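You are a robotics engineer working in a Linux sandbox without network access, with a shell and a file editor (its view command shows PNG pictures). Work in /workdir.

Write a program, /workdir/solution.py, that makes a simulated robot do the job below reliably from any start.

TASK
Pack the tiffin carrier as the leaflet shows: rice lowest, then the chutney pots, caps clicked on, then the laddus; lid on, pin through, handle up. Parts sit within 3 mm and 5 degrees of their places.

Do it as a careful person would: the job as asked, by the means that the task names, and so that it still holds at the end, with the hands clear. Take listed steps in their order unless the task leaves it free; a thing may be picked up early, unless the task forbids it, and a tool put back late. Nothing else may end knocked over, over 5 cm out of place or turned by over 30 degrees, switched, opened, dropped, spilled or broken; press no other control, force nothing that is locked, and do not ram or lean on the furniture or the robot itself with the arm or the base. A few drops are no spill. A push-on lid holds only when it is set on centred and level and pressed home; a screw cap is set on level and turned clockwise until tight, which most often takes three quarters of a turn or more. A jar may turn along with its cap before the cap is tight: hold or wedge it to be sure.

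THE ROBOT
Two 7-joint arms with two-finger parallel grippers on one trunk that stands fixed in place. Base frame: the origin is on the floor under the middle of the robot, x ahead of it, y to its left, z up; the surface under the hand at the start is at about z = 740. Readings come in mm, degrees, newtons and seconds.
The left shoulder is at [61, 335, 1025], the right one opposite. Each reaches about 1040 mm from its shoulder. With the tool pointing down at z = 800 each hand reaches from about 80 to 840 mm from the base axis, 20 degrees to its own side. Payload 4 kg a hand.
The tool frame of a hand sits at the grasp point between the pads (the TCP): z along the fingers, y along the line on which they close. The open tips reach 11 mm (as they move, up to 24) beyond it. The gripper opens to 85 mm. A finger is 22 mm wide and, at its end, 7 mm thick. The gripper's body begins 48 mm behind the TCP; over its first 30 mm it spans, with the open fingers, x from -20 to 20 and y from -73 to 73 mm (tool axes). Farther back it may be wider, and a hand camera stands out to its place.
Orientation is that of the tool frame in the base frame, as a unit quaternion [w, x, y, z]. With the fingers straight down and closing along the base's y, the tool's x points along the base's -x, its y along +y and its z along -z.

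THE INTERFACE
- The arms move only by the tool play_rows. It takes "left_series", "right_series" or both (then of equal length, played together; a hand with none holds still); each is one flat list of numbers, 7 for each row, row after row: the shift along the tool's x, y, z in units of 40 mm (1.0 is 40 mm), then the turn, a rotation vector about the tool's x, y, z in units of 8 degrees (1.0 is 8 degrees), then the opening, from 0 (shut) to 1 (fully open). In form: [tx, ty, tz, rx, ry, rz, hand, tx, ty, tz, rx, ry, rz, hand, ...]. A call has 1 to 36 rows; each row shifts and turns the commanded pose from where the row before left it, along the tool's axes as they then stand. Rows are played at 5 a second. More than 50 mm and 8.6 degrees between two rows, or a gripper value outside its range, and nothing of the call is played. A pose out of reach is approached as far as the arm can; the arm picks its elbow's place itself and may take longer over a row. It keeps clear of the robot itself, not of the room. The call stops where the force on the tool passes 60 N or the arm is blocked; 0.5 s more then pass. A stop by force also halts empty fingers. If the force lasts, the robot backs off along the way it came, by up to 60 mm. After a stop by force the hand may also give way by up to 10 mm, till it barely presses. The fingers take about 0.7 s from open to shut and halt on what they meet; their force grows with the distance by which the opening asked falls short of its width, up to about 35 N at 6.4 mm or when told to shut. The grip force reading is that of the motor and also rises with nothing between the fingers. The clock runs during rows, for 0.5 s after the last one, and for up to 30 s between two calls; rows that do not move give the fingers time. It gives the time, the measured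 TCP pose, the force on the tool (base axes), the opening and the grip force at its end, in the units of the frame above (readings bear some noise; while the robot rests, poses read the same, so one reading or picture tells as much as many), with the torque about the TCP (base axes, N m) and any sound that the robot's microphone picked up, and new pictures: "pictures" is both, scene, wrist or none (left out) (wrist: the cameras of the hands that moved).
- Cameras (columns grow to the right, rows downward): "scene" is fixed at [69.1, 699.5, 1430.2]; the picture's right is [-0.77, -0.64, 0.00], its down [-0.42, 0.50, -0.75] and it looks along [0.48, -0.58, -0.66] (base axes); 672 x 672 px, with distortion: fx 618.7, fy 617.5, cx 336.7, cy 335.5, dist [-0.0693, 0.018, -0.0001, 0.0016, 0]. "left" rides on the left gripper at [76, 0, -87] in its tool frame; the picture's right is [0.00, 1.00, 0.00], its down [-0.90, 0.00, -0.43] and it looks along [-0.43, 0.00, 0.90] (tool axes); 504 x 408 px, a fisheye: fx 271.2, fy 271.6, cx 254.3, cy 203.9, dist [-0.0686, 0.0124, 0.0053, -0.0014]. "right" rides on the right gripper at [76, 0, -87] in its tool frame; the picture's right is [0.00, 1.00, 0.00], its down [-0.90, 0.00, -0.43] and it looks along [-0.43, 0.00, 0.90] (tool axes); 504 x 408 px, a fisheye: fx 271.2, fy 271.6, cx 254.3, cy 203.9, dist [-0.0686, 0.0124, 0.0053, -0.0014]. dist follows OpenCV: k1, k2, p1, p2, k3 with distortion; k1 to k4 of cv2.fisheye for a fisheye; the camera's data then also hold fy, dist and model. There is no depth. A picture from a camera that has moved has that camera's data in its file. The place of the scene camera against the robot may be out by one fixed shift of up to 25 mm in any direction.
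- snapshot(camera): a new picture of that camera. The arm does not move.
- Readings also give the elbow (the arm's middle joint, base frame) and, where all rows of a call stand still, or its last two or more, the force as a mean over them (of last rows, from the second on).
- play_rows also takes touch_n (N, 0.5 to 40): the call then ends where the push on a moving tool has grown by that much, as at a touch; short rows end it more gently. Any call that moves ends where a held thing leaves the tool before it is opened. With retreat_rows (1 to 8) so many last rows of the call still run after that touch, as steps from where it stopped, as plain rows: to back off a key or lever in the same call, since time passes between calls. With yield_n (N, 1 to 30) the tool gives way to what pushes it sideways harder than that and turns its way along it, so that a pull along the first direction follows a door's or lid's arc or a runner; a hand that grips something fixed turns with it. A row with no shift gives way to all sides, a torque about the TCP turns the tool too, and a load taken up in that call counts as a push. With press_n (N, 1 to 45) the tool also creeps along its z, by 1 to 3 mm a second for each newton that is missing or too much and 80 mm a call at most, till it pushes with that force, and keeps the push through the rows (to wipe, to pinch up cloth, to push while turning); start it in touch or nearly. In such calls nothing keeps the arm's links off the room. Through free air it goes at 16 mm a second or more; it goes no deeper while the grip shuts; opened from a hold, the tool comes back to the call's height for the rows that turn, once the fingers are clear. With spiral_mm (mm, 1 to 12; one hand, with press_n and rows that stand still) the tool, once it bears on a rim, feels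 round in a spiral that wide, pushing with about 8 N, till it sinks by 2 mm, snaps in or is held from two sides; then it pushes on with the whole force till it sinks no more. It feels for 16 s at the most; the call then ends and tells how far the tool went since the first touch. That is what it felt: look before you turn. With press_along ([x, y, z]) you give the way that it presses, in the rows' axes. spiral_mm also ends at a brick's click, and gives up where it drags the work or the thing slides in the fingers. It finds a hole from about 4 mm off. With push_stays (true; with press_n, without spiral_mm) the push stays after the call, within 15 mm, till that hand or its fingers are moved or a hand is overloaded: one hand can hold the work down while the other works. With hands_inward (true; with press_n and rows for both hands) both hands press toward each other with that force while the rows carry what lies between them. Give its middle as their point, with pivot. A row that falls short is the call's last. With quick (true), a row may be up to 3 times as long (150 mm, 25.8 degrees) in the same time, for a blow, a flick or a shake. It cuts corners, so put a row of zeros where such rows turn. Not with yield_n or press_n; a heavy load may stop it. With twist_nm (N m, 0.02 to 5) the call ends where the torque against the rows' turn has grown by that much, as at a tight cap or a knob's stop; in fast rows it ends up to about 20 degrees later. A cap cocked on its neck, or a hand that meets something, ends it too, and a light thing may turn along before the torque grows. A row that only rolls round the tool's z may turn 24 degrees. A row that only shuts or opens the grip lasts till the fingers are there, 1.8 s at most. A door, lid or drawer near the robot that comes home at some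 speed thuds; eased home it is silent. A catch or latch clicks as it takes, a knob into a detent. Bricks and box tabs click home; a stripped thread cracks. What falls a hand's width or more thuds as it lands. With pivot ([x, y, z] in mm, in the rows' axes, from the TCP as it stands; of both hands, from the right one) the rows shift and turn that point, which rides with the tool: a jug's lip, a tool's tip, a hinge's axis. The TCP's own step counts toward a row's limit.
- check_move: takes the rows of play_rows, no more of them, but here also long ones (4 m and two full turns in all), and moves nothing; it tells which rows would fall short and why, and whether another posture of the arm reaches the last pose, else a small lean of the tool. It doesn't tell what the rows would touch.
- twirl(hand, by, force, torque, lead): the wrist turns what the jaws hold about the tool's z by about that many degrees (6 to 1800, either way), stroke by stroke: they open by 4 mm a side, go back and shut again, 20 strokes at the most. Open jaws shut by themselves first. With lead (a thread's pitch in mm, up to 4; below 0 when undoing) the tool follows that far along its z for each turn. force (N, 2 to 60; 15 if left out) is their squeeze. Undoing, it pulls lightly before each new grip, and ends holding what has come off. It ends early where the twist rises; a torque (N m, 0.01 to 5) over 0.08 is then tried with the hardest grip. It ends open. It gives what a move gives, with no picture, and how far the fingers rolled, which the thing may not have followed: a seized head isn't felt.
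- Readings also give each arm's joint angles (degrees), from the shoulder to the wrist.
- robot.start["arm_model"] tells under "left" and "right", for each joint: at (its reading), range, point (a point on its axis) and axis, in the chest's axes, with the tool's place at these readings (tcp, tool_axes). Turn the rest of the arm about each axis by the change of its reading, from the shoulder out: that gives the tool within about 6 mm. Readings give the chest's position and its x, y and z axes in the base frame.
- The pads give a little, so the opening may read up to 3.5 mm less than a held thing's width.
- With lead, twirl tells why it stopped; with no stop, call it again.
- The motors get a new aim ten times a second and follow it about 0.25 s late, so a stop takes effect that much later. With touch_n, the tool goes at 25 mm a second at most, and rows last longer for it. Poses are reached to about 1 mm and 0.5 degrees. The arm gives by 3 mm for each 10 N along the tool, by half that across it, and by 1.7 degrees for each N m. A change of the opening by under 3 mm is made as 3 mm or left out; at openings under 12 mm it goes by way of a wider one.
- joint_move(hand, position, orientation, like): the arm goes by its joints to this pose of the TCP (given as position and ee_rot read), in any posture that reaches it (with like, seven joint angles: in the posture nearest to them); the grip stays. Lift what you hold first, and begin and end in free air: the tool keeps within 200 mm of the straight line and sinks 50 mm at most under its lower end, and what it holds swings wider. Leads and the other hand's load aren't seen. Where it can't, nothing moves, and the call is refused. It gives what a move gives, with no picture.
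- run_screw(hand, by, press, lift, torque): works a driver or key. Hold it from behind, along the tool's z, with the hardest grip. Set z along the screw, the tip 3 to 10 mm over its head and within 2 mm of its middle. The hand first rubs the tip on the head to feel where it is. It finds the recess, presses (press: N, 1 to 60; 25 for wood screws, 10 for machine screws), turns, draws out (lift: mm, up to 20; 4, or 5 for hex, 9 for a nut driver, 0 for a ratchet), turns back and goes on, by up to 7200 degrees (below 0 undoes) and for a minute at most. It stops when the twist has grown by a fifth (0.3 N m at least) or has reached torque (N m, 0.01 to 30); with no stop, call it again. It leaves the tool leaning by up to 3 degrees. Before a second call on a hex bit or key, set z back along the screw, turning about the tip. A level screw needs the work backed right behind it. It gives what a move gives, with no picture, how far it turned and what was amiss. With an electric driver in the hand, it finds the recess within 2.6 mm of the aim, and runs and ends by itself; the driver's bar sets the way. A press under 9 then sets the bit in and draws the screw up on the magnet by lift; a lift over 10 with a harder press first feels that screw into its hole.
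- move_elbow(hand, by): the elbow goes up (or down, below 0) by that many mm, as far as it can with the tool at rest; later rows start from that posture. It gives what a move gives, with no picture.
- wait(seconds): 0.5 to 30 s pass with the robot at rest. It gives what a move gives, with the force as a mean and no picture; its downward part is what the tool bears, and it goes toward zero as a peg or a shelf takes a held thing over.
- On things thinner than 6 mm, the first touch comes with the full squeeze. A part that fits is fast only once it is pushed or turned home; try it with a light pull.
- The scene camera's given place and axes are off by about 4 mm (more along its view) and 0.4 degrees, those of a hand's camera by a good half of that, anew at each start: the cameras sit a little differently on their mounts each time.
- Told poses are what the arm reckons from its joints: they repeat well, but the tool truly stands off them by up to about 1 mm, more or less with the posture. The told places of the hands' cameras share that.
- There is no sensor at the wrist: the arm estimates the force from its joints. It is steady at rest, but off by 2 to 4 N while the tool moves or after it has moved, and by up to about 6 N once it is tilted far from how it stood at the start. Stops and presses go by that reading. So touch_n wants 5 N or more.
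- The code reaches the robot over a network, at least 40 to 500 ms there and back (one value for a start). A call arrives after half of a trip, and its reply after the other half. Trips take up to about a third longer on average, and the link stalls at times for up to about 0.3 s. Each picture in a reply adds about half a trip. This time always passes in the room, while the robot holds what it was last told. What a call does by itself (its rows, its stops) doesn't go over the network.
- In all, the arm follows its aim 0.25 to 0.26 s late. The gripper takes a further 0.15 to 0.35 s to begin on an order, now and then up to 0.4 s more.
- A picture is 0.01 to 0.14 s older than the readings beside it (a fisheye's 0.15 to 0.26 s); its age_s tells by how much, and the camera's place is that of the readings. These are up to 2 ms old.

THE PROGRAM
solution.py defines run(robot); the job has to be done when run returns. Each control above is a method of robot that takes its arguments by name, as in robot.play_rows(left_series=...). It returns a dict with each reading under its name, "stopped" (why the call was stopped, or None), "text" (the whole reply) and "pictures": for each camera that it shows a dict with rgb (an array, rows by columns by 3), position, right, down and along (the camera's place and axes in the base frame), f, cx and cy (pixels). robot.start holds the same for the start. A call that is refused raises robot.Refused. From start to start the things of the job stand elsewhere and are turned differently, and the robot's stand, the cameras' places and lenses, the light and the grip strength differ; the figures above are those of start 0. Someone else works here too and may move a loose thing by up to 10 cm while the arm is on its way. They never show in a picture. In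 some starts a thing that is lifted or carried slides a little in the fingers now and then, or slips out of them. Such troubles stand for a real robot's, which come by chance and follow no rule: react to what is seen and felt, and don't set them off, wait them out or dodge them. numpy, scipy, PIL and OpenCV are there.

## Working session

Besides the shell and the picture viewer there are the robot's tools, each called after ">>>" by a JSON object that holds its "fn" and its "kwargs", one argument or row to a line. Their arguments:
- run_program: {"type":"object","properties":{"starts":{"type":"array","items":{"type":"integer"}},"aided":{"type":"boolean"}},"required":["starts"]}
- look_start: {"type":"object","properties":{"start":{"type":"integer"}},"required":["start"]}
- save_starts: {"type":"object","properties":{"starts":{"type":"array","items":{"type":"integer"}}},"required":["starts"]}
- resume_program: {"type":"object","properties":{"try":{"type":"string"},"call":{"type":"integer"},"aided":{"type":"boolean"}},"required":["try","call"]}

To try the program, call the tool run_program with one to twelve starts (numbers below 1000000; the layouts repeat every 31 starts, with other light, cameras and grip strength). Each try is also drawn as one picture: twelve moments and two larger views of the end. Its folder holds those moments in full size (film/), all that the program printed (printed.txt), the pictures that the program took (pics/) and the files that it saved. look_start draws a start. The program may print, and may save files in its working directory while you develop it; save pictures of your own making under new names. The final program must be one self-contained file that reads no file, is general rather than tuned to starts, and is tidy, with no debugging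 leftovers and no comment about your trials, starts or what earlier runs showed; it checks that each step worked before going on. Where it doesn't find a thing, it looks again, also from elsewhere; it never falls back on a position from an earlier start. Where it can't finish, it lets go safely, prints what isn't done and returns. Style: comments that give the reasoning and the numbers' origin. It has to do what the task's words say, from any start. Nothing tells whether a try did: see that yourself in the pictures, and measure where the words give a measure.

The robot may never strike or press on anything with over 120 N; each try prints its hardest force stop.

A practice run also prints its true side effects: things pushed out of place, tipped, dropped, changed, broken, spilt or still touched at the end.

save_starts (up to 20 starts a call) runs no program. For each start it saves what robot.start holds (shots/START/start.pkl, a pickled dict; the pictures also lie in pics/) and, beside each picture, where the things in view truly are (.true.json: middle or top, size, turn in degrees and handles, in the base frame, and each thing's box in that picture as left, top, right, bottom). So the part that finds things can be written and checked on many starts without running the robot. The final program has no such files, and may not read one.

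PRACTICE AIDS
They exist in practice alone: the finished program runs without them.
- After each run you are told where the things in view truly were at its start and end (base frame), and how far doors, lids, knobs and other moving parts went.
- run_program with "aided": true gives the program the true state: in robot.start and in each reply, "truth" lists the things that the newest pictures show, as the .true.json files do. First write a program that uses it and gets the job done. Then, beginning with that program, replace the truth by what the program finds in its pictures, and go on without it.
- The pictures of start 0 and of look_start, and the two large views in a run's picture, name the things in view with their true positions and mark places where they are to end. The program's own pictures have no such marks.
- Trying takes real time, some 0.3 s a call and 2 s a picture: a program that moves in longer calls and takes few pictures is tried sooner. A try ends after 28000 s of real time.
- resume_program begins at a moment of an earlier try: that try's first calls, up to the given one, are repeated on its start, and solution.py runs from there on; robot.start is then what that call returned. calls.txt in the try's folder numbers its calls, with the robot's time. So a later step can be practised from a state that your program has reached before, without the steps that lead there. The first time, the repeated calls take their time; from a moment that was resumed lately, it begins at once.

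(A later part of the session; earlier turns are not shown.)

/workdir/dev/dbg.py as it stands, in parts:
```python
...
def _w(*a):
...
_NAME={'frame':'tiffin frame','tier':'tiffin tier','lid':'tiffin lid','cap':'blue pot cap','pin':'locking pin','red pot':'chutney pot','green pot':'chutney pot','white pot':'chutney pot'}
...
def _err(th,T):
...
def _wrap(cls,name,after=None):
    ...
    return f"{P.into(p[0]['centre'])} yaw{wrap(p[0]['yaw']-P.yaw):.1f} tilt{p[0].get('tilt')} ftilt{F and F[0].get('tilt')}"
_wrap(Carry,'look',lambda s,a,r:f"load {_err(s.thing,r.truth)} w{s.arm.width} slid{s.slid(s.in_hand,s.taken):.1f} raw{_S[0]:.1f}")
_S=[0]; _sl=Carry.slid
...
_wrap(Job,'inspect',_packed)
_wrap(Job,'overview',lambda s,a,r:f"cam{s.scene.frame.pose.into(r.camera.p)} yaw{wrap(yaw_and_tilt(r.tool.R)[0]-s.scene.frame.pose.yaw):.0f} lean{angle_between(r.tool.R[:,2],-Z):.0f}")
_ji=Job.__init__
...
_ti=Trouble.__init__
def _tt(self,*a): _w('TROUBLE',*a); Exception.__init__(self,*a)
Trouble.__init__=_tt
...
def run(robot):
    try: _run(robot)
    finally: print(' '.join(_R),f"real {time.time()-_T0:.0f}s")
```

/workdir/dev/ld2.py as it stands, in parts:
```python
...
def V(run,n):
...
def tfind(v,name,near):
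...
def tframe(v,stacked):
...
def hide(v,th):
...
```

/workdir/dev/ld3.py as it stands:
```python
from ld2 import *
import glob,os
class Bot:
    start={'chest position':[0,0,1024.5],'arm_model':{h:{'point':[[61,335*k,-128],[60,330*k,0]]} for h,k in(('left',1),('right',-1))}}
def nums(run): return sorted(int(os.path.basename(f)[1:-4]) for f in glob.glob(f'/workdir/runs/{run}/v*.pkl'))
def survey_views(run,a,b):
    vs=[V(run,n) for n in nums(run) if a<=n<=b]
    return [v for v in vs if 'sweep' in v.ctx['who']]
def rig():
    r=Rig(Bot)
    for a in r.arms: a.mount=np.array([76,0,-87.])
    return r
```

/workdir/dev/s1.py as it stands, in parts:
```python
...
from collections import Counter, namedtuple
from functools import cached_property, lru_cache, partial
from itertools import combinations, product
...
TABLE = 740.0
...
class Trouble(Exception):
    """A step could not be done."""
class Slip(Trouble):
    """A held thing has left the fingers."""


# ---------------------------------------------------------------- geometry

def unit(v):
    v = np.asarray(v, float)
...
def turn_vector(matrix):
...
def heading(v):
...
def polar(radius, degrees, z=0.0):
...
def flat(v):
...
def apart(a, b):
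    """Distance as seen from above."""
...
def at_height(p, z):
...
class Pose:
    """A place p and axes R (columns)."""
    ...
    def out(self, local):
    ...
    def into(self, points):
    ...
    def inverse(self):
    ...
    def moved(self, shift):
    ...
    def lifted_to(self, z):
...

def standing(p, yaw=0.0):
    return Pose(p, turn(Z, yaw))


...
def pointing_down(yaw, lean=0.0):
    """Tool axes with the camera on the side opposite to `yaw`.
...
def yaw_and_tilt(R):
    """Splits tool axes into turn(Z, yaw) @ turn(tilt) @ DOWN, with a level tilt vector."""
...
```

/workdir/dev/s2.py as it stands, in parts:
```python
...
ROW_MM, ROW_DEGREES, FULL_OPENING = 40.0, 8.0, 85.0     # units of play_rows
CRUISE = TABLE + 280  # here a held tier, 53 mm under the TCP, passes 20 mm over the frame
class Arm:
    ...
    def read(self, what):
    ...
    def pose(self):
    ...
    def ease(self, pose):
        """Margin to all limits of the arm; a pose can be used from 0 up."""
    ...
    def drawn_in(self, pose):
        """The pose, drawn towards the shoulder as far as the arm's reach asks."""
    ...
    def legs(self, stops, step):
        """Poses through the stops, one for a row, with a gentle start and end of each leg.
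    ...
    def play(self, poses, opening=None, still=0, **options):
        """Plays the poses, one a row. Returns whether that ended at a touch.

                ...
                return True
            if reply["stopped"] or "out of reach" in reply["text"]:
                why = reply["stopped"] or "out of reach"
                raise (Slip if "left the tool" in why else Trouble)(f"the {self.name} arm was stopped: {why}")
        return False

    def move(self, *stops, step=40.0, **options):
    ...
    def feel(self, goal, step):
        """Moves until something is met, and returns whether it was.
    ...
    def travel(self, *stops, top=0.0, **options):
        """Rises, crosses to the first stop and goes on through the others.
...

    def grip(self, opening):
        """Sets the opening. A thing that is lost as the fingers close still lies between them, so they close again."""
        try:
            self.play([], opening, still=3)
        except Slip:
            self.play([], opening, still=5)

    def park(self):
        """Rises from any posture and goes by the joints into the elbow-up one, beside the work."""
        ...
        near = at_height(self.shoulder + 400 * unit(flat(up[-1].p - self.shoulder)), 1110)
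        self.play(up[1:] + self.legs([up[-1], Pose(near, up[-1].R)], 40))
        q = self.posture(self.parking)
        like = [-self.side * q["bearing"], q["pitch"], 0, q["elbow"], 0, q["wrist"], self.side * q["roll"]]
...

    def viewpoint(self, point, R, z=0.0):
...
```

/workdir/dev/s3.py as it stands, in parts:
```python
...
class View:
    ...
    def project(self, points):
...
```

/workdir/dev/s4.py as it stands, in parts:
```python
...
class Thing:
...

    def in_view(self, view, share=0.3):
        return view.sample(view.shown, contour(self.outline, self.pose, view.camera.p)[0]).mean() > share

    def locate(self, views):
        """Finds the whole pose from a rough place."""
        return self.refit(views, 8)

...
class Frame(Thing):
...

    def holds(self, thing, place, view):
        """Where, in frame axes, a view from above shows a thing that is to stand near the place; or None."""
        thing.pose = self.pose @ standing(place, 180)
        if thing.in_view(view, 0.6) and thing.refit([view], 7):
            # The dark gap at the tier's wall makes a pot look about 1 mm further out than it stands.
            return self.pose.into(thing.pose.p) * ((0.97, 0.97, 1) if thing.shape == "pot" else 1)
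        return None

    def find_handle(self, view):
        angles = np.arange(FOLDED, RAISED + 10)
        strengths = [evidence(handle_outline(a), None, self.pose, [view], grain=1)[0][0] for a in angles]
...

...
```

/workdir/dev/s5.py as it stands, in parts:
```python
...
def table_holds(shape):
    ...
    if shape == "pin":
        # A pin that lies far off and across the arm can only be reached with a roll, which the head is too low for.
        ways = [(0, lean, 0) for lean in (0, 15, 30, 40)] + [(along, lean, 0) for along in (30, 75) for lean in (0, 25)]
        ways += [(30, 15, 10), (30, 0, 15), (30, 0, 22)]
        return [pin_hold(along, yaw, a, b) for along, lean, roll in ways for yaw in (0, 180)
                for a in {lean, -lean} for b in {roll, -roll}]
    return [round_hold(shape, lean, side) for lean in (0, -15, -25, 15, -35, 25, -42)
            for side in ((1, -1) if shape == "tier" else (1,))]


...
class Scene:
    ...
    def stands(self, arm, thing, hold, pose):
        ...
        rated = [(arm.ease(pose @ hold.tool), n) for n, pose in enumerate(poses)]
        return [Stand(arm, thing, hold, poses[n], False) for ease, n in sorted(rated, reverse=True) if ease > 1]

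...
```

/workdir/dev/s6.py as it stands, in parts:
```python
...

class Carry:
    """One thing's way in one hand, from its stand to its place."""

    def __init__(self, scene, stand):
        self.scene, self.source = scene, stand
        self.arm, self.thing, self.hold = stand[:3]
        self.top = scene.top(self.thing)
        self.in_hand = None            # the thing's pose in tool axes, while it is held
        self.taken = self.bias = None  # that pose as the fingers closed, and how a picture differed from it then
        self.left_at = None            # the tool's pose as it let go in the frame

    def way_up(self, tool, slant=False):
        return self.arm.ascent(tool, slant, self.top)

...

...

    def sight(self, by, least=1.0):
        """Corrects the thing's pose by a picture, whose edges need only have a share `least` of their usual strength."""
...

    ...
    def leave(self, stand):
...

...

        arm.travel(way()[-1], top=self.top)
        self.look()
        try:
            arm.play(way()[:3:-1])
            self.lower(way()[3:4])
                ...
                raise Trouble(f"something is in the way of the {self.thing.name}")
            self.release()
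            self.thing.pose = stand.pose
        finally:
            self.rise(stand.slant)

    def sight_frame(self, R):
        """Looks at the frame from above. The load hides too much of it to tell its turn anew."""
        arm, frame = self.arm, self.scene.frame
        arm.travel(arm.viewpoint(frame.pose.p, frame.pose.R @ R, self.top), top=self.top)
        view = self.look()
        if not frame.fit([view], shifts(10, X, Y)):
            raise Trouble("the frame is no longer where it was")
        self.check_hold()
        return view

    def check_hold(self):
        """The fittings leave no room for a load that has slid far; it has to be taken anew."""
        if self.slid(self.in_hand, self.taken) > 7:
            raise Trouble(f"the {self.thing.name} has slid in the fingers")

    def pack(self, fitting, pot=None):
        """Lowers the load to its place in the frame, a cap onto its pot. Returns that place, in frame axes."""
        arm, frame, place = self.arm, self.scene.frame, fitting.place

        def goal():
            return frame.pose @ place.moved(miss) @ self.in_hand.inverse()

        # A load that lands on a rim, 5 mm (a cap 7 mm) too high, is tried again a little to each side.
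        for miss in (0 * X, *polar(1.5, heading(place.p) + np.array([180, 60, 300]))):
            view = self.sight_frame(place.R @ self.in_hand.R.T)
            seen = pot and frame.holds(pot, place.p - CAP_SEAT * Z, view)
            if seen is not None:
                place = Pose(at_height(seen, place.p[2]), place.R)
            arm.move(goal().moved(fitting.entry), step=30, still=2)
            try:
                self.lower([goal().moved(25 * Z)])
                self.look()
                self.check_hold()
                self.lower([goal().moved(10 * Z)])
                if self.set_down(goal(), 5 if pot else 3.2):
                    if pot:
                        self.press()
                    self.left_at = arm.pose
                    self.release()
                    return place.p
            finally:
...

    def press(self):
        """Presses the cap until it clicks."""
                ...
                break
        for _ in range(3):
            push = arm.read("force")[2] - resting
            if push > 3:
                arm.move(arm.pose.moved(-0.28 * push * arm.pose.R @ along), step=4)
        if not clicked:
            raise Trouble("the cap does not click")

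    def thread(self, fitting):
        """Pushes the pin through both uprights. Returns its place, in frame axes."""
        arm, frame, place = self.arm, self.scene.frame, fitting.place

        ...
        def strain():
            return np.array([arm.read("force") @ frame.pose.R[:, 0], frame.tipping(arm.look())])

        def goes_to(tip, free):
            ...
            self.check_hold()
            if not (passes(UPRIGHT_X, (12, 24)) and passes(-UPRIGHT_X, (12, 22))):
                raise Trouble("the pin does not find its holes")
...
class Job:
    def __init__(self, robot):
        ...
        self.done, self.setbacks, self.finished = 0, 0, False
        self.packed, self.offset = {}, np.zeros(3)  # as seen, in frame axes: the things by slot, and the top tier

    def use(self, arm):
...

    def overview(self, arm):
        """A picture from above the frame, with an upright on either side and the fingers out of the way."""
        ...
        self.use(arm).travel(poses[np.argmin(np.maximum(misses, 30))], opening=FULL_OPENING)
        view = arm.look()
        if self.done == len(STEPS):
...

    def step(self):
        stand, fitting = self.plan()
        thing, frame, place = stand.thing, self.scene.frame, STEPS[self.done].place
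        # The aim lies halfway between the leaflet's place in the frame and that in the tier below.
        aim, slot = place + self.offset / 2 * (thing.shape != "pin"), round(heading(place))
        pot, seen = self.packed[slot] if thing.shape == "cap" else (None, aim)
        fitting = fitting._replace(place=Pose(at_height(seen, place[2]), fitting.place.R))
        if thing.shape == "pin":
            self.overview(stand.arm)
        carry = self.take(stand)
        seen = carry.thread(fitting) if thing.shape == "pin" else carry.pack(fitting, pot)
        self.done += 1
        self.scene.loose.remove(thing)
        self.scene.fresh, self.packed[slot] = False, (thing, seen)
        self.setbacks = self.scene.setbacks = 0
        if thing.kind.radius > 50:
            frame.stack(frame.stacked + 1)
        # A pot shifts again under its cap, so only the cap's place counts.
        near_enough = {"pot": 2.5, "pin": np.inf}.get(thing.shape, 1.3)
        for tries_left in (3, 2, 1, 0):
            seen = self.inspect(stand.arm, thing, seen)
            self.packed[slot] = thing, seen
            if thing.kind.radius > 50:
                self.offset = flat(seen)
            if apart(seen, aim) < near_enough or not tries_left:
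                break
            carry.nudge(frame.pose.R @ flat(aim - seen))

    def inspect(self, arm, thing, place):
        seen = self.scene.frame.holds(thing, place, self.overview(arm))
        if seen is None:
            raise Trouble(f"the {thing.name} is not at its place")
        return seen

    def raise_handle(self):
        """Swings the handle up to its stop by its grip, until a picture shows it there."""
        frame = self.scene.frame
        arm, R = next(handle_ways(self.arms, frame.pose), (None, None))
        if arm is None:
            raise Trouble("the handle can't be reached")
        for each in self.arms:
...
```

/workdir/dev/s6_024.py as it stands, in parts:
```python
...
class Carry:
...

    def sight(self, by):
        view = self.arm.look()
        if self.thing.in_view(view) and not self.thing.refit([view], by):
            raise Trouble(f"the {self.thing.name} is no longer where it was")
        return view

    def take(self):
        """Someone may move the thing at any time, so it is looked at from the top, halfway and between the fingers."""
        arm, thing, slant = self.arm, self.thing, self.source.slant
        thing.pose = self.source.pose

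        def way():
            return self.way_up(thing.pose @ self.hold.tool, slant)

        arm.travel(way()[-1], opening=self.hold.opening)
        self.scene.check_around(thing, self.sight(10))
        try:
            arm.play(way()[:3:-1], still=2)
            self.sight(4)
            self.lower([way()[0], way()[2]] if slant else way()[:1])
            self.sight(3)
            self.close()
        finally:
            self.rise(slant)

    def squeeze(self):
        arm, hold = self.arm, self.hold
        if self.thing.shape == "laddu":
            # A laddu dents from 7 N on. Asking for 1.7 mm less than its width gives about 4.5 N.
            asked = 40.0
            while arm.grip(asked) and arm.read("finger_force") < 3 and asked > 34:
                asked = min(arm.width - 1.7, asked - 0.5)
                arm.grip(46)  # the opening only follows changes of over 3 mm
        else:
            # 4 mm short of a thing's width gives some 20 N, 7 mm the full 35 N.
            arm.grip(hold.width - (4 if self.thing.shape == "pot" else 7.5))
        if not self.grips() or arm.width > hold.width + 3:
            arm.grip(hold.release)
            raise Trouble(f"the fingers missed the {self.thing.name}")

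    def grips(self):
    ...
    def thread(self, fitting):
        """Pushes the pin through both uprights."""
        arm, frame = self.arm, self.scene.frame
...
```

View /workdir/v/a.png

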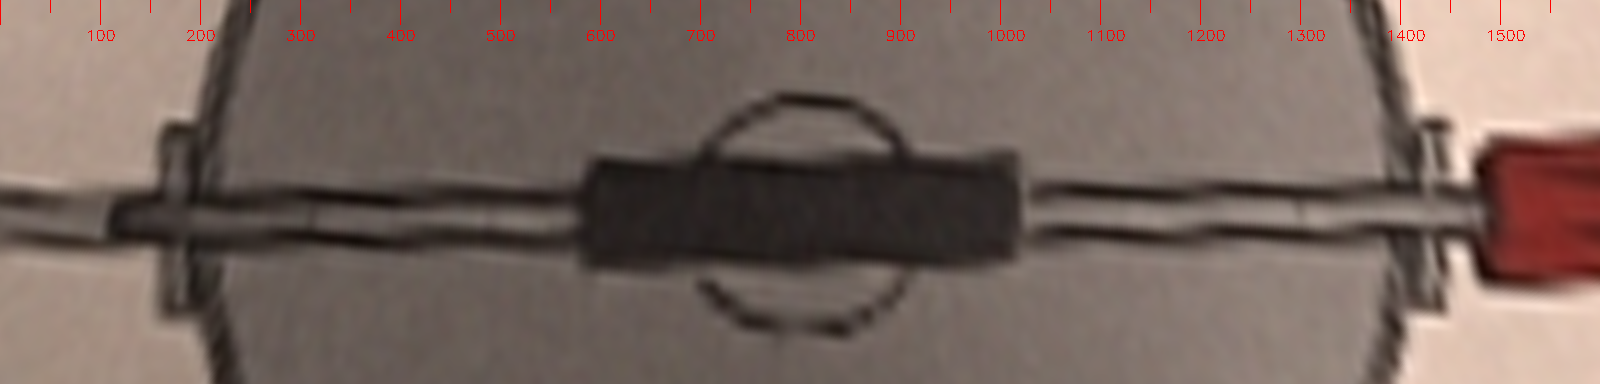

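```bash
cd /workdir/dev && cp s6.py s6_025.py && python - <<'EOF'
import re
def sub(f,a,b,n=1):
    s=open(f).read(); assert s.count(a)>=1,(f,a); assert n==0 or s.count(a)==n,(f,a,s.count(a)); open(f,'w').write(s.replace(a,b))
def between(f,a,b,new):
    s=open(f).read(); i=s.index(a); j=s.index(b,i); open(f,'w').write(s[:i]+new+s[j:])
open('ed.py','w').write('''def sub(f,a,b,n=1):
    s=open(f).read(); assert s.count(a)>=1,(f,a); assert n==0 or s.count(a)==n,(f,a,s.count(a)); open(f,'w').write(s.replace(a,b))
def between(f,a,b,new):
    s=open(f).read(); i=s.index(a); j=s.index(b,i); open(f,'w').write(s[:i]+new+s[j:])
''')
# ---- s1, s2
sub('s1.py','''    """A held thing has left the fingers."""
''','''    """A held thing has left the fingers."""


class OutOfReach(Trouble):
    """The arm has gone as far as it can, which is short of its goal."""
''')
sub('s1.py','from functools import','from contextlib import suppress\nfrom functools import')
sub('s2.py','''            if reply["stopped"] or "out of reach" in reply["text"]:
                why = reply["stopped"] or "out of reach"
                raise (Slip if "left the tool" in why else Trouble)(f"the {self.name} arm was stopped: {why}")
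''','''            if reply["stopped"]:
                kind = Slip if "left the tool" in reply["stopped"] else Trouble
                raise kind(f"the {self.name} arm was {reply['stopped']}")
            if "out of reach" in reply["text"] and difference(self.pose, here) > 3:
                raise OutOfReach(f"the {self.name} arm can't reach its goal")
''')
sub('s1.py','''def standing(p, yaw=0.0):''','''def difference(a, b):
    """How far two poses differ, in mm or degrees, whichever is more."""
    return max(np.linalg.norm(a.p - b.p), np.linalg.norm(turn_vector(a.R.T @ b.R)))


def standing(p, yaw=0.0):''')
between('s2.py','    def grip(self','    def park','''    def grip(self, opening):
        """Sets the opening. A thing that is lost as the fingers close still lies between them, so they go on."""
        for _ in range(3):
            with suppress(Slip):
                self.play([], opening, still=3)
                break

''')
sub('s2.py','''        self.play(up[1:] + self.legs([up[-1], Pose(near, up[-1].R)], 40))
''','''        with suppress(OutOfReach):  # in another posture the arm reaches less far, but it still rises
            self.play(up[1:] + self.legs([up[-1], Pose(near, pointing_down(yaw_and_tilt(up[-1].R)[0]))], 40))
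''')
# ---- s4
between('s4.py','    def holds(self','    def find_handle','''    def holds(self, thing, place, view):
        """Where, in frame axes, a view from above shows a thing that is to stand near the place; or None."""
        thing.pose = self.pose @ standing(place, 180)
        if not (thing.in_view(view, 0.6) and thing.recheck(view)):
            return None
        # Shade and mirror images at the tier's wall shift the outlines by up to 1 mm along the radius.
        scale = {"pot": 0.97, "cap": 0.98, "laddu": 1.015}.get(thing.shape, 1)
        return self.pose.into(thing.pose.p) * (scale, scale, 1)

''')
sub('s4.py','''    def in_view(self''','''    def recheck(self, view):
        """Finds the thing where it has been put."""
        return self.refit([view], 7)

    def in_view(self''')
sub('s4.py','''    def locate(self, views):
        self.best_of([self.lying''','''    def recheck(self, view):
        """In the frame the shaft's edges don't tell how far in it is; the end of the head's red top does."""
        if not self.fit([view], shifts(3, self.pose.R[:, 1], Z)):
            return False
        top = self.pose.out(level_grid((-24, -3), (8, 3), 0.25, PIN_HEAD - 1.5))  # it hangs 1.5 mm low in the holes
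        red = view.sample(view.shares["red"], top).mean(1)
        self.pose = self.pose.moved((np.argmax(red > red.max() / 2) * 0.25 - 24 + 12.5) * self.pose.R[:, 0])
        return red.max() > 0.3

    def locate(self, views):
        self.best_of([self.lying''')
sub('s4.py','''shifts(3, self.pose.R[:, 1], Z))''','''shifts(3, self.pose.R[:, 1]))''')
# ---- s5
between('s5.py','''        # A pin that lies far off''','''    return [round_hold(shape, lean, side) for lean in (0, -15''','''        # A pin that lies far off and across the arm can only be reached with a roll, which the head is too low for.
        ways = [way for way in product((0, 30, 75, 120), (0, 15, -15, 28, -28, 40, -40), (0, 10, -10, 20, -20))
                if way[0] or not way[2]]
        ways.sort(key=lambda way: way[0] / 3 + abs(way[1]) / 2 + 2 * abs(way[2]))
        return [pin_hold(along, yaw, lean, roll) for along, lean, roll in ways for yaw in (0, 180)]
''')
sub('s5.py','''        return [Stand(arm, thing, hold, poses[n], False) for ease, n in sorted(rated, reverse=True) if ease > 1]''',
'''        least = 1 if self.setbacks < 3 else -3  # the arm's true limits lie at about -6
        return [Stand(arm, thing, hold, poses[n], False) for ease, n in sorted(rated, reverse=True) if ease > least]''')
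# ---- s6
between('s6.py','class Carry:','    def way_up','''class Carry:
    """One thing's way in one hand, from its stand to its place."""

    def __init__(self, scene, stand):
        self.scene, self.source = scene, stand
        self.arm, self.thing, self.hold = stand[:3]
        self.top = scene.top(self.thing)
        self.in_hand = None                # the thing's pose in tool axes, while it is held
        self.taken = self.first = None     # that pose as the fingers closed, and a picture of it
        self.aim = self.seen = None        # in frame axes: where it is to stand, and where it was last seen
        self.left_at = self.grasp = None   # the tool's pose as it let go there, and the same counted from `seen`

''')
between('s6.py','    def sight(self','    def sight_frame','''    def sight(self, by):
        view, thing = self.arm.look(), self.thing
        if thing.in_view(view) and not thing.refit([view], by):
            raise Trouble(f"the {thing.name} is no longer where it was")
        return view

    def take(self):
        """Someone may move the thing at any time, so it is looked at from the top, halfway and between the fingers."""
        arm, thing, slant = self.arm, self.thing, self.source.slant
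        thing.pose = self.source.pose

        def way():
            return self.way_up(thing.pose @ self.hold.tool, slant)

        arm.travel(way()[-1], opening=self.hold.opening)
        self.scene.check_around(thing, self.sight(10))
        try:
            arm.play(way()[:3:-1], still=2)
            self.sight(4)
            self.lower([way()[0], way()[2]] if slant else way()[:1])
            if not thing.still_there(arm.look()):
                raise Trouble(f"the {thing.name} is no longer where it was")
            self.close()
        finally:
            if self.in_hand is None and arm.opening != self.hold.opening:
                arm.grip(self.hold.opening)
            self.rise(slant)

    def squeeze(self):
        arm, hold = self.arm, self.hold
        if self.thing.shape == "laddu":
            # 2.5 mm short of its width gives about 6 N. With less than that, the fingers chatter.
            arm.grip(37.6)
            if arm.width < 39.9:
                asked = arm.width - 2.5
                arm.grip(44)  # the opening only follows changes of over 3 mm
                arm.grip(asked)
        else:
            # 4 mm short of a thing's width gives some 20 N, 7 mm the full 35 N.
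            arm.grip(hold.width - (4 if self.thing.shape == "pot" else 7.5))
        if not self.grips() or arm.width > hold.width + 3:
            raise Trouble(f"the fingers missed the {self.thing.name}")

    def grips(self):
        """Whether something keeps the fingers from the opening asked; free ones read up to 0.5 mm over it."""
        return self.arm.width > self.arm.opening + 1.3

    def close(self):
        seen, planned = self.arm.pose.inverse() @ self.thing.pose, self.hold.tool.inverse()
        self.squeeze()
        self.first = self.arm.look()
        # The jaws centre a thing along their closing line, and a tier's wall across it too; the rest is as it was seen.
        self.in_hand = self.taken = planned.moved((seen.p - planned.p) * (self.thing.shape != "tier", 0, 1))
        self.arm.pivot = self.in_hand.out(PIN_TIP / 2 * X * (self.thing.shape == "pin"))

    def release(self):
        self.left_at, self.grasp = self.arm.pose, None
        self.arm.grip(self.hold.release)
        self.in_hand, self.arm.pivot = None, np.zeros(3)

    def seen_in_hand(self, view, near, by):
        """The load's pose in tool axes. Things slide straight up or down in the fingers."""
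        outline, border = self.thing.outline, self.thing.kind.border
        if self.thing.shape == "pot":  # from so near, the chutney's own edge could pass for the rim
            outline, border = np.vstack([outline, ring(21, 20, 48)]), None
        return view.tool.inverse() @ fit_outline(outline, border, view.tool @ near, [view], shifts(by, Z))[0]

    def look(self):
        """A picture past the load, whose pose in the fingers is checked first."""
        view, thing = self.arm.look(), self.thing
        if not self.grips():
            raise Slip(f"the {thing.name} has left the hand")
        if thing.shape not in ("frame", "pin"):
            # Only the change since the first picture counts, which leaves the camera's errors out.
            bias = self.seen_in_hand(self.first, self.taken, 4).inverse() @ self.taken
            seen = self.seen_in_hand(view, self.in_hand, 18) @ bias
            if difference(seen, self.in_hand) > 2.5:  # less is within the picture's error
                self.in_hand = seen
            foot = thing.underside()[:, :3] * 1.05
            view.hide(view.tool.out(self.in_hand.out(np.vstack([foot, foot + thing.kind.height * Z]))))
        thing.pose = view.tool @ self.in_hand
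        return view

    def head_end(self, view):
        """The last row of the picture that shows the held pin's red head."""
        column, row = np.int32(view.project(view.tool.out(self.taken.p)))
        red = view.tones[:row + 35, column - 12:column + 13] @ (1, 0.5, 0) > 0.62  # between red and wood
        return np.flatnonzero(red.mean(1) > 0.25).max(initial=0)

    def check_hold(self, view):
        """The fittings leave no room for a load that has slid far; it has to be taken anew."""
        if self.thing.shape == "pin":  # 9 rows are 4 mm of slide or 16 degrees of droop; highlights take up to 5
            slid = self.head_end(view) < self.head_end(self.first) - 8
        else:
            slid = difference(self.in_hand, self.taken) > 7
        if slid:
            raise Trouble(f"the {self.thing.name} has slid in the fingers")

    def set_down(self, goal, early):
        """Lowers the load until it bears. Returns whether that is no more than `early` mm above the goal."""
        arm = self.arm
        if self.thing.shape == "laddu":  # its light hold would slide before a touch is felt
            arm.feel(goal.moved(0.5 * Z), 3)
        elif not arm.feel(goal.moved(-20 * Z), 2):
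            raise Trouble(f"the {self.thing.name} finds nothing to stand on")
        return arm.pose.p[2] - goal.p[2] < early

    def shift_to(self, goal):
        """Moves a load that stands in the frame by a few mm, just off its floor."""
        self.arm.move(self.arm.pose.moved(2 * Z), goal.moved(2 * Z), step=2, still=2)
        self.set_down(goal, 3)

    def leave(self, stand):
        """Puts the load down on the table."""
        arm = self.arm

        def way():
            return self.way_up(stand.pose @ self.in_hand.inverse(), stand.slant)

        arm.travel(way()[-1], top=self.top)
        self.look()
        try:
            self.lower(way()[3:-1:3])
            self.look()
            if not self.set_down(way()[0], 22):
                raise Trouble(f"something is in the way of the {self.thing.name}")
            self.release()
            self.thing.pose = stand.pose
        finally:
            self.rise(stand.slant)

''')
between('s6.py','    def sight_frame','    def press','''    def sight_frame(self, R):
        """Looks at the frame from above. The load hides too much of it to tell its turn anew."""
        arm, frame = self.arm, self.scene.frame
        arm.travel(arm.viewpoint(frame.pose.p, frame.pose.R @ R, self.top), top=self.top)
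        view = self.look()
        if not frame.fit([view], shifts(10, X, Y)):
            raise Trouble("the frame is no longer where it was")
        self.check_hold(view)
        return view

    def pack(self, fitting, pot=None):
        """Lowers the load to its place in the frame, a cap onto its pot."""
        arm, frame = self.arm, self.scene.frame
        place = Pose(at_height(pot.seen if pot else self.aim, self.aim[2]), fitting.place.R)

        def goal():
            return frame.pose @ place.moved(miss) @ self.in_hand.inverse()

        # A load that lands on a rim, 5 mm (a cap 7 mm) too high, is tried again a little to each side.
        for miss in (0 * X, *polar(1.5, heading(place.p) + np.array([180, 60, 300]))):
            view = self.sight_frame(place.R @ self.in_hand.R.T)
            seen = pot and frame.holds(pot.thing, place.p - CAP_SEAT * Z, view)
            if seen is not None:
                place = Pose(at_height(seen, place.p[2]), place.R)
            arm.move(goal().moved(fitting.entry), step=30, still=2)
            try:
                self.lower([goal().moved(25 * Z)])
                self.check_hold(self.look())
                self.lower([goal().moved(10 * Z)])
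                if self.set_down(goal(), 5 if pot else 3.2):
                    if pot:  # the press drags the pot aside by some 3 mm
                        self.press()
                        self.shift_to(frame.pose @ Pose(self.aim, place.R) @ self.in_hand.inverse())
                    return self.release()
            finally:
                self.rise()
        raise Trouble(f"the {self.thing.name} does not come to rest at its height")

    def inspect(self, frame, view):
        """Finds the packed thing in a view from above. Returns whether it is there."""
        seen = frame.holds(self.thing, self.aim if self.seen is None else at_height(self.seen, self.aim[2]), view)
        if seen is not None:
            self.seen = seen
            self.grasp = self.grasp or (frame.pose.inverse() @ self.left_at).moved(-seen)
        return seen is not None

    def nudge(self, frame):
        """Takes the packed thing again as it was left, and moves it to its aim."""
        arm = self.arm
        start = (frame.pose @ self.grasp.moved(self.seen)).lifted_to(TABLE + self.aim[2] + self.hold.tool.p[2])
        arm.travel(arm.drawn_in(start.lifted_to(CRUISE)), opening=self.hold.release)
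        arm.move(start.moved(max(TABLE + FRAME_TOP + 40 - start.p[2], 20) * Z))
        try:
            self.lower([start])
            self.squeeze()
            off = arm.pose.R @ (start.into(arm.pose.p) * (1, 0, 1))  # along the closing line, the jaws take that out
            self.shift_to(start.moved(flat(off + frame.pose.R @ (self.aim - self.seen))))
        finally:
            self.release()
            self.rise()

''')
sub('s6.py','''        for _ in range(3):
            push = arm.read("force")[2] - resting
            if push > 3:
                arm.move(arm.pose.moved(-0.28 * push * arm.pose.R @ along), step=4)
''','''        for _ in range(4):  # the arm's springing, 0.3 mm for each newton, is taken back the way it came
            push = arm.read("force")[2] - resting
            if push > 3:
                arm.move(arm.pose.moved(-(0.3 * push + 0.8) * arm.pose.R @ along), step=4, still=2)
''')
sub('s6.py','''        """Pushes the pin through both uprights. Returns its place, in frame axes."""''','''        """Pushes the pin through both uprights."""''')
sub('s6.py','''            return np.array([arm.read("force") @ frame.pose.R[:, 0], frame.tipping(arm.look())])
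''','''            view = self.look()
            self.check_hold(view)
            return np.array([arm.read("force") @ frame.pose.R[:, 0], frame.tipping(view)])
''')
sub('s6.py','''            self.look()
            self.check_hold()
            if not (passes''','''            if not (passes''')
sub('s6.py','''        self.release()
        arm.move(arm.pose.moved(-50 * arm.pose.R[:, 2]), step=15)
        return place.p
''','''        self.release()
        arm.move(arm.pose.moved(-50 * arm.pose.R[:, 2]), step=15)
''')
sub('s6.py','''        self.packed, self.offset = {}, np.zeros(3)  # as seen, in frame axes: the things by slot, and the top tier
''','''        self.layer = {}            # the carries of the things that lie uppermost in the frame, by slot
        self.offset = np.zeros(3)  # how far the top tier stands off the frame's middle
''')
between('s6.py','    def overview','        view = arm.look()','''    def overview(self, arm, attempt=0):
        """A picture from above the frame, with an upright on either side and the fingers out of the way."""
        frame = self.scene.frame
        poses = [arm.viewpoint(frame.pose.p, pointing_down(frame.pose.yaw + yaw, lean))
                 for lean in (-20, -10, 0, 10) for yaw in (270, 90, 240, 300, 60, 120)]
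        misses = [apart(pose.out(arm.mount), frame.pose.p) + 999 * (arm.ease(pose) < -1) for pose in poses]
        self.use(arm).travel(poses[np.argsort(np.maximum(misses, 30), kind="stable")[attempt]], opening=FULL_OPENING)
''')
between('s6.py','    def step(self','    def raise_handle','''    def step(self):
        stand, fitting = self.plan()
        thing, frame, place = stand.thing, self.scene.frame, STEPS[self.done].place
        if thing.shape == "pin":
            self.overview(stand.arm)
        carry, slot = self.take(stand), round(heading(place))
        # The aim lies halfway between the leaflet's place in the frame and that in the tier below.
        carry.aim = place + self.offset / 2 * (thing.shape != "pin")
        if thing.shape == "pin":
            carry.thread(fitting)
        else:
            carry.pack(fitting, self.layer[slot] if thing.shape == "cap" else None)
        frame.stack(frame.stacked + (thing.kind.radius > 50))
        for attempt in range(3):
            view = self.overview(carry.arm, attempt)
            if carry.inspect(frame, view):
                break
        else:
            raise Trouble(f"the {thing.name} is not at its place")
        self.done += 1
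        self.scene.loose.remove(thing)
        self.scene.fresh, self.setbacks, self.scene.setbacks = False, 0, 0
        # A tier or the lid hides all that came before, and the hand can't get at it under what comes after.
        self.layer = {s: c for s, c in self.layer.items() if max(c.thing.kind.radius, thing.kind.radius) < 50}
        self.layer[slot] = carry
        self.true_up(view)

    def true_up(self, view):
        """Nudges the uppermost things to their places; a hand that packs one may also have brushed the next."""
        frame = self.scene.frame

        def excess(carry):
            # A pot shifts again under its cap. Of the 3 mm allowed, half is left for the picture's error.
            return apart(carry.seen, carry.aim) - (2.5 if carry.thing.shape == "pot" else 1.5)

        for nudges_left in range(4, -1, -1):
            worst = max((c for c in self.layer.values() if c.inspect(frame, view)), key=excess, default=None)
            if worst and worst.thing.kind.radius > 50:
                self.offset = flat(worst.seen)
            if not (worst and excess(worst) > 0 and nudges_left):
                return
            self.use(worst.arm)
            worst.nudge(frame)
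            view = self.overview(worst.arm)

''')
sub('s4.py','''    def recheck(self, view):
        """Finds the thing where it has been put."""''','''    def still_there(self, view):
        """Whether a view from between the fingers, which shade the thing and are less exact, shows it."""
        strength = fit_outline(self.outline, self.kind.border, self.pose, [view], shifts(3, X, Y))[1]
        return strength > 0.6 * self.sure or not self.in_view(view)

    def recheck(self, view):
        """Finds the thing where it has been put."""''')
EOF
grep -n "def inspect\|def _packed" -A3 dbg.py | head; sed -n '/def pin_hold/,/^@lru/p' s5.py | head -3
```

```text
80:def _packed(s,a,r):
81-    T=s.rig.reading.get('truth') or []; F=[t for t in T if t['name']=='tiffin frame']
82-    if not F: return ''
83-    F=standing(at_height(F[0]['centre'],TABLE),F[0]['yaw']); st=STEPS[s.done-1]
def pin_hold(along, yaw, lean, roll=0):
    """A hold on the head or, further along, on the shaft; the roll is about the pin."""
    pin = Pin.lying(0 * X, 0).moved(-TABLE * Z)
```

```bash
cd /workdir/dev && python - <<'EOF'
from ed import *
between('dbg.py',"_wrap(Carry,'look'","_wrap(Job,'overview'",'''_wrap(Carry,'look',lambda s,a,r:f"load {_err(s.thing,r.truth)} w{s.arm.width} slid{difference(s.in_hand,s.taken):.1f}"+(f" head{s.head_end(r)-s.head_end(s.first)}" if s.thing.shape=='pin' else ''))
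def _packed(s,a,r):
    T=s.arm.rig.reading.get('truth') or []; F=[t for t in T if t['name']=='tiffin frame']; j=_J[0]
    if not hasattr(s,'num'): s.num=j.done
    st=STEPS[s.num]
    if not r: return f'{st.name} NOT SEEN'
    _R[s.num]=f"{st.name[:3]}~{apart(s.seen,st.place):.1f}"
    if not F: return f"seen{(s.seen-st.place)[:2]} {st.name}"
    F=standing(at_height(F[0]['centre'],TABLE),F[0]['yaw'])
    t=min((t for t in T if t['name']==_NAME.get(st.name,st.name)),key=lambda t:np.linalg.norm(t['centre']-F.out(st.place+Z*15)),default=None)
    if t is None: return 'none'
    e=F.into(t['centre'])-st.place*(st.name!='pin'); _R[s.num]=f"{st.name[:3]}{np.hypot(*e[:2]):.1f}"+(f"t{t['tilt']}" if t.get('tilt') and st.name!='pin' else '')
    return f"{s.num} seen{(s.seen-st.place)[:2]} TRUE {st.name} off{e[:2]} foot{t['foot_top_z'][0]-TABLE-st.place[2]:.1f} tilt{t.get('tilt')}"
_R={}
_wrap(Carry,'inspect',_packed)
''')
sub('dbg.py',"' '.join(_R),","' '.join(_R.values()),")
sub('dbg.py',"def _tt(self,*a): _w('TROUBLE',*a);","def _tt(self,*a): _w('TROUBLE',[f.name for f in traceback.extract_stack()[-6:-2]],_J[0].active and f'h{_J[0].active.pose.p[2]-TABLE:.0f}',*a);")
sub('s2.py','''                raise kind(f"the {self.name} arm was {reply['stopped']}")''','''                raise kind(f"the {self.name} arm was {reply['stopped'].split(';')[0]}")''')
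EOF
bash mk2.sh s1.py s2.py s3.py s4.py s5.py s6.py dbg.py; cat > t25.py <<'EOF'
from ld3 import *
v=V('025_start6',675); fr=tframe(v,4); p=Pin('pin',standing(Z)); print(fr.holds(p,STEPS[-1].place,v),p.strength, fr.pose.into(tfind(v,'pin',0*Z)['centre']))
import time;t=time.time();print(len(table_holds('pin')),time.time()-t)
vs=survey_views('025_start2',691,723); m=TableMap(vs); th=find_things(m,Counter(['frame','pin']),4,FOLDED)
r=rig(); sc=Scene(m,th,list(r.arms),0); t=time.time(); w=sc.way_aside(sc.loose[0],then=14); print(w and (w[0].hold.tool.p,w[1].pose.p),time.time()-t)
exec(open('/workdir/solution.py').read())
EOF
python t25.py
```

```text
None 0.24632484574974609 [  1.2   0.7 187. ]
224 0.019427776336669922
(array([42.6, -0. , 19.9]), array([ 567. , -310. ,  748.3])) 0.10500288009643555
```

```bash
cd /workdir/dev && python - <<'EOF'
from ed import *
sub('s4.py','''        if not self.fit([view], shifts(3, self.pose.R[:, 1])):
            return False
''','')
sub('s4.py','''        return red.max() > 0.3
''','''        return red.max() > 0.3 and self.still_there(view)
''')
sub('s4.py','''"""Whether a view from between the fingers, which shade the thing and are less exact, shows it."""''','''"""Whether a poor view, as one in the hand's shade, shows the thing where it is thought to be."""''')
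EOF
bash mk2.sh s1.py s2.py s3.py s4.py s5.py s6.py dbg.py; python t25.py | head -1
```

```text
[ 92.5   0.  188.5] 0.0 [  1.2   0.7 187. ]
```

>>> {"fn": "run_program", "kwargs": {
  "starts": [0,4,8,9,10,13,15,22,25,26,30,18],
  "aided": true
}}

```text
start 0: the program ran to its end; ended at 1883 s after 690 calls; force stops 0; side effects: none; picture: runs/027_start0/film.png
truly, at the start (base frame, mm): tiffin frame middle [541.0, 25.0, 843.0], turned -68.0 degrees; rice tier middle [484.0, 221.0, 767.0], turned -100.0 degrees; tiffin tier middle [650.0, 235.0, 767.0], turned -90.0 degrees; tiffin tier middle [650.0, 405.0, 767.0], turned -90.0 degrees; chutney pot middle [433.0, -400.0, 755.0], turned -136.0 degrees; chutney pot middle [593.0, -144.0, 755.0], turned 180.0 degrees; chutney pot middle [602.0, -240.0, 755.0], turned -132.0 degrees; laddu middle [423.0, -117.0, 759.0], turned -32.0 degrees; laddu middle [511.0, -195.0, 759.0], turned 76.0 degrees; laddu middle [575.0, -357.0, 759.0], turned 78.0 degrees; laddu middle [503.0, -298.0, 759.0], turned 54.0 degrees; tiffin lid middle [469.0, 425.0, 755.0], turned -46.0 degrees; locking pin middle [832.0, -250.0, 746.0], turned 166.0 degrees; blue pot cap middle [694.0, -82.0, 745.0], turned 152.0 degrees; blue pot cap middle [378.0, 46.0, 745.0], turned 14.0 degrees; blue pot cap middle [426.0, -266.0, 745.0], turned 156.0 degrees
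truly, at the end (base frame, mm): tiffin frame middle [542.0, 25.0, 843.0], turned -68.0 degrees; rice tier middle [543.0, 25.0, 770.0], turned -145.0 degrees; tiffin tier middle [542.0, 26.0, 820.0], turned -70.0 degrees; tiffin tier middle [541.0, 25.0, 870.0], turned 75.0 degrees; laddu middle [423.0, -117.0, 759.0], turned -32.0 degrees; laddu middle [511.0, -195.0, 759.0], turned 76.0 degrees; laddu middle [515.0, 59.0, 868.0], turned 146.0 degrees; laddu middle [503.0, -298.0, 759.0], turned 54.0 degrees; tiffin lid middle [469.0, 425.0, 755.0], turned -46.0 degrees; locking pin middle [832.0, -250.0, 746.0], turned 166.0 degrees
the right arm was stopped in row 10 (right hand): the held thing left the tool
the red pot is no longer where it was
the cap has slid in the fingers
the laddu has left the hand
not found: laddu
not found: laddu
Not done: laddu, laddu, laddu, laddu, lid, pin, handle
ric1.4 tie1.4 gre1.3 red0.9 whi1.6 cap1.3 cap1.5 cap1.5 tie1.0 real 2570s

start 4: the program did not end by itself; ended at 73 s after 32 calls; force stops 0; side effects: none; picture: runs/027_start4/film.png
truly, at the start (base frame, mm): tiffin frame middle [470.0, 34.0, 843.0], turned -100.0 degrees; rice tier middle [477.0, 229.0, 767.0], turned -76.0 degrees; tiffin tier middle [673.0, 127.0, 767.0], turned 12.0 degrees; tiffin tier middle [698.0, 347.0, 767.0], turned -68.0 degrees; chutney pot middle [469.0, -220.0, 755.0], turned -3.0 degrees; chutney pot middle [709.0, -442.0, 755.0], turned -41.0 degrees; chutney pot middle [432.0, -295.0, 755.0], turned -49.0 degrees; laddu middle [444.0, -134.0, 759.0], turned 54.0 degrees; laddu middle [541.0, -92.0, 759.0], turned -83.0 degrees; laddu middle [529.0, -364.0, 759.0], turned 42.0 degrees; laddu middle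 [614.0, -518.0, 759.0], turned -5.0 degrees; tiffin lid middle [470.0, 464.0, 755.0], turned -51.0 degrees; locking pin middle [807.0, -122.0, 746.0], turned -153.0 degrees; blue pot cap middle [729.0, -110.0, 745.0], turned 44.0 degrees; blue pot cap middle [519.0, -477.0, 745.0], turned 29.0 degrees; blue pot cap middle [762.0, -270.0, 745.0], turned -118.0 degrees
truly, at the end (base frame, mm): tiffin frame middle [470.0, 34.0, 843.0], turned -100.0 degrees; rice tier middle [477.0, 229.0, 767.0], turned -76.0 degrees; tiffin tier middle [673.0, 127.0, 767.0], turned 12.0 degrees; tiffin tier middle [698.0, 347.0, 767.0], turned -68.0 degrees; chutney pot middle [469.0, -220.0, 755.0], turned -3.0 degrees; chutney pot middle [709.0, -442.0, 755.0], turned -41.0 degrees; chutney pot middle [432.0, -295.0, 755.0], turned -49.0 degrees; laddu middle [444.0, -134.0, 759.0], turned 54.0 degrees; laddu middle [541.0, -92.0, 759.0], turned -83.0 degrees; laddu middle [529.0, -364.0, 759.0], turned 42.0 degrees; laddu middle [614.0, -518.0, 759.0], turned -5.0 degrees; tiffin lid middle [470.0, 464.0, 755.0], turned -51.0 degrees; locking pin middle [807.0, -122.0, 746.0], turned -153.0 degrees; blue pot cap middle [729.0, -110.0, 745.0], turned 44.0 degrees; blue pot cap middle [519.0, -477.0, 745.0], turned 29.0 degrees; blue pot cap middle [762.0, -270.0, 745.0], turned -118.0 degrees

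start 8: the program ran to its end; ended at 1875 s after 634 calls; force stops 0; side effects: none; picture: runs/027_start8/film.png
truly, at the start (base frame, mm): tiffin frame middle [585.0, 89.0, 843.0], turned -87.0 degrees; rice tier middle [466.0, 272.0, 767.0], turned -99.0 degrees; tiffin tier middle [642.0, 276.0, 767.0], turned -83.0 degrees; tiffin tier middle [648.0, 473.0, 767.0], turned -87.0 degrees; chutney pot middle [838.0, 30.0, 755.0], turned -115.0 degrees; chutney pot middle [492.0, -232.0, 755.0], turned -6.0 degrees; chutney pot middle [756.0, -94.0, 755.0], turned -162.0 degrees; laddu middle [739.0, 68.0, 759.0], turned 102.0 degrees; laddu middle [599.0, -332.0, 759.0], turned 140.0 degrees; laddu middle [432.0, -42.0, 759.0], turned 80.0 degrees; laddu middle [470.0, -374.0, 759.0], turned 94.0 degrees; tiffin lid middle [468.0, 487.0, 755.0], turned -83.0 degrees; locking pin middle [447.0, -207.0, 746.0], turned 91.0 degrees; blue pot cap middle [553.0, -71.0, 745.0], turned 158.0 degrees; blue pot cap middle [446.0, 69.0, 745.0], turned -104.0 degrees; blue pot cap middle [685.0, -299.0, 745.0], turned -96.0 degrees
truly, at the end (base frame, mm): tiffin frame middle [582.0, 36.0, 843.0], turned -81.0 degrees; rice tier middle [583.0, 36.0, 770.0], turned 177.0 degrees; tiffin tier middle [582.0, 37.0, 870.0], turned 75.0 degrees; tiffin tier middle [582.0, 36.0, 820.0], turned 23.0 degrees; tiffin lid middle [583.0, 37.0, 908.0], turned -20.0 degrees; locking pin middle [582.0, 36.0, 927.0], turned -81.0 degrees
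the frame is no longer where it was
the right arm was stopped in row 9 (right hand): the held thing left the tool
ric0.0 tie1.0 gre1.1 red1.6 whi0.9 cap0.7 cap1.1 cap1.4 tie1.0 lad0.8t71 lad0.8 lad0.6 lad0.6 lid0.0 pin1.0 real 2690s

start 9: the simulator could not run this start; take another

start 10: the simulator could not run this start; take another

start 13: the simulator could not run this start; take another

start 15: the simulator could not run this start; take another

start 22: the simulator could not run this start; take another

start 25: the simulator could not run this start; take another

start 26: the simulator could not run this start; take another

start 30: the program ran to its end; ended at 1724 s after 588 calls; force stops 0; side effects: none; picture: runs/027_start30/film.png
truly, at the start (base frame, mm): tiffin frame middle [568.0, 50.0, 843.0], turned -90.0 degrees; rice tier middle [474.0, 219.0, 767.0], turned -93.0 degrees; tiffin tier middle [710.0, 234.0, 767.0], turned -74.0 degrees; tiffin tier middle [675.0, 419.0, 767.0], turned -81.0 degrees; chutney pot middle [724.0, 101.0, 755.0], turned 77.0 degrees; chutney pot middle [458.0, -127.0, 755.0], turned 19.0 degrees; chutney pot middle [554.0, -161.0, 755.0], turned 129.0 degrees; laddu middle [435.0, -310.0, 759.0], turned 40.0 degrees; laddu middle [443.0, -388.0, 759.0], turned -52.0 degrees; laddu middle [672.0, -251.0, 759.0], turned 60.0 degrees; laddu middle [573.0, -355.0, 759.0], turned -87.0 degrees; tiffin lid middle [449.0, 407.0, 755.0], turned -141.0 degrees; locking pin middle [881.0, -195.0, 746.0], turned 96.0 degrees; blue pot cap middle [443.0, 62.0, 745.0], turned -142.0 degrees; blue pot cap middle [531.0, -262.0, 745.0], turned -144.0 degrees; blue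 pot cap middle [672.0, -397.0, 745.0], turned 127.0 degrees
truly, at the end (base frame, mm): tiffin frame middle [598.0, 4.0, 843.0], turned -80.0 degrees; rice tier middle [599.0, 5.0, 770.0], turned -173.0 degrees; tiffin tier middle [598.0, 5.0, 870.0], turned 14.0 degrees; tiffin tier middle [599.0, 6.0, 820.0], turned 18.0 degrees; tiffin lid middle [599.0, 6.0, 908.0], turned -76.0 degrees; locking pin middle [597.0, 3.0, 927.0], turned -80.0 degrees
the pin can't be brought to its place
the pin can't be brought to its place
the pin can't be brought to its place
ric1.4 tie2.2 gre1.2 red2.4 whi1.0 cap1.6 cap2.4 cap1.0 tie1.4 lad0.9 lad1.6 lad1.3 lad1.4 lid2.8 pin0.0 real 2400s

start 18: the program did not end by itself; ended at 77 s after 32 calls; force stops 0; side effects: none; picture: runs/027_start18/film.png
truly, at the start (base frame, mm): tiffin frame middle [610.0, -36.0, 843.0], turned 5.0 degrees; rice tier middle [480.0, 185.0, 767.0], turned -90.0 degrees; tiffin tier middle [660.0, 185.0, 767.0], turned -103.0 degrees; tiffin tier middle [665.0, 399.0, 767.0], turned -113.0 degrees; chutney pot middle [426.0, -142.0, 755.0], turned 172.0 degrees; chutney pot middle [460.0, 31.0, 755.0], turned 116.0 degrees; chutney pot middle [549.0, -255.0, 755.0], turned 45.0 degrees; laddu middle [734.0, 40.0, 759.0], turned -69.0 degrees; laddu middle [471.0, -279.0, 759.0], turned 147.0 degrees; laddu middle [535.0, -330.0, 759.0], turned 3.0 degrees; laddu middle [583.0, -175.0, 759.0], turned 146.0 degrees; tiffin lid middle [464.0, 413.0, 755.0], turned 59.0 degrees; locking pin middle [733.0, -251.0, 751.0], turned -173.0 degrees; blue pot cap middle [466.0, -62.0, 745.0], turned 116.0 degrees; blue pot cap middle [812.0, -277.0, 745.0], turned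 -6.0 degrees; blue pot cap middle [466.0, -434.0, 745.0], turned 139.0 degrees
truly, at the end (base frame, mm): tiffin frame middle [610.0, -36.0, 843.0], turned 5.0 degrees; rice tier middle [480.0, 185.0, 767.0], turned -90.0 degrees; tiffin tier middle [660.0, 185.0, 767.0], turned -103.0 degrees; tiffin tier middle [665.0, 399.0, 767.0], turned -113.0 degrees; chutney pot middle [426.0, -142.0, 755.0], turned 172.0 degrees; chutney pot middle [460.0, 31.0, 755.0], turned 116.0 degrees; chutney pot middle [549.0, -255.0, 755.0], turned 45.0 degrees; laddu middle [734.0, 40.0, 759.0], turned -69.0 degrees; laddu middle [471.0, -279.0, 759.0], turned 147.0 degrees; laddu middle [535.0, -330.0, 759.0], turned 3.0 degrees; laddu middle [583.0, -175.0, 759.0], turned 146.0 degrees; tiffin lid middle [464.0, 413.0, 755.0], turned 59.0 degrees; locking pin middle [733.0, -251.0, 751.0], turned -173.0 degrees; blue pot cap middle [466.0, -62.0, 745.0], turned 116.0 degrees; blue pot cap middle [812.0, -277.0, 745.0], turned -6.0 degrees; blue pot cap middle [466.0, -434.0, 745.0], turned 139.0 degrees
```

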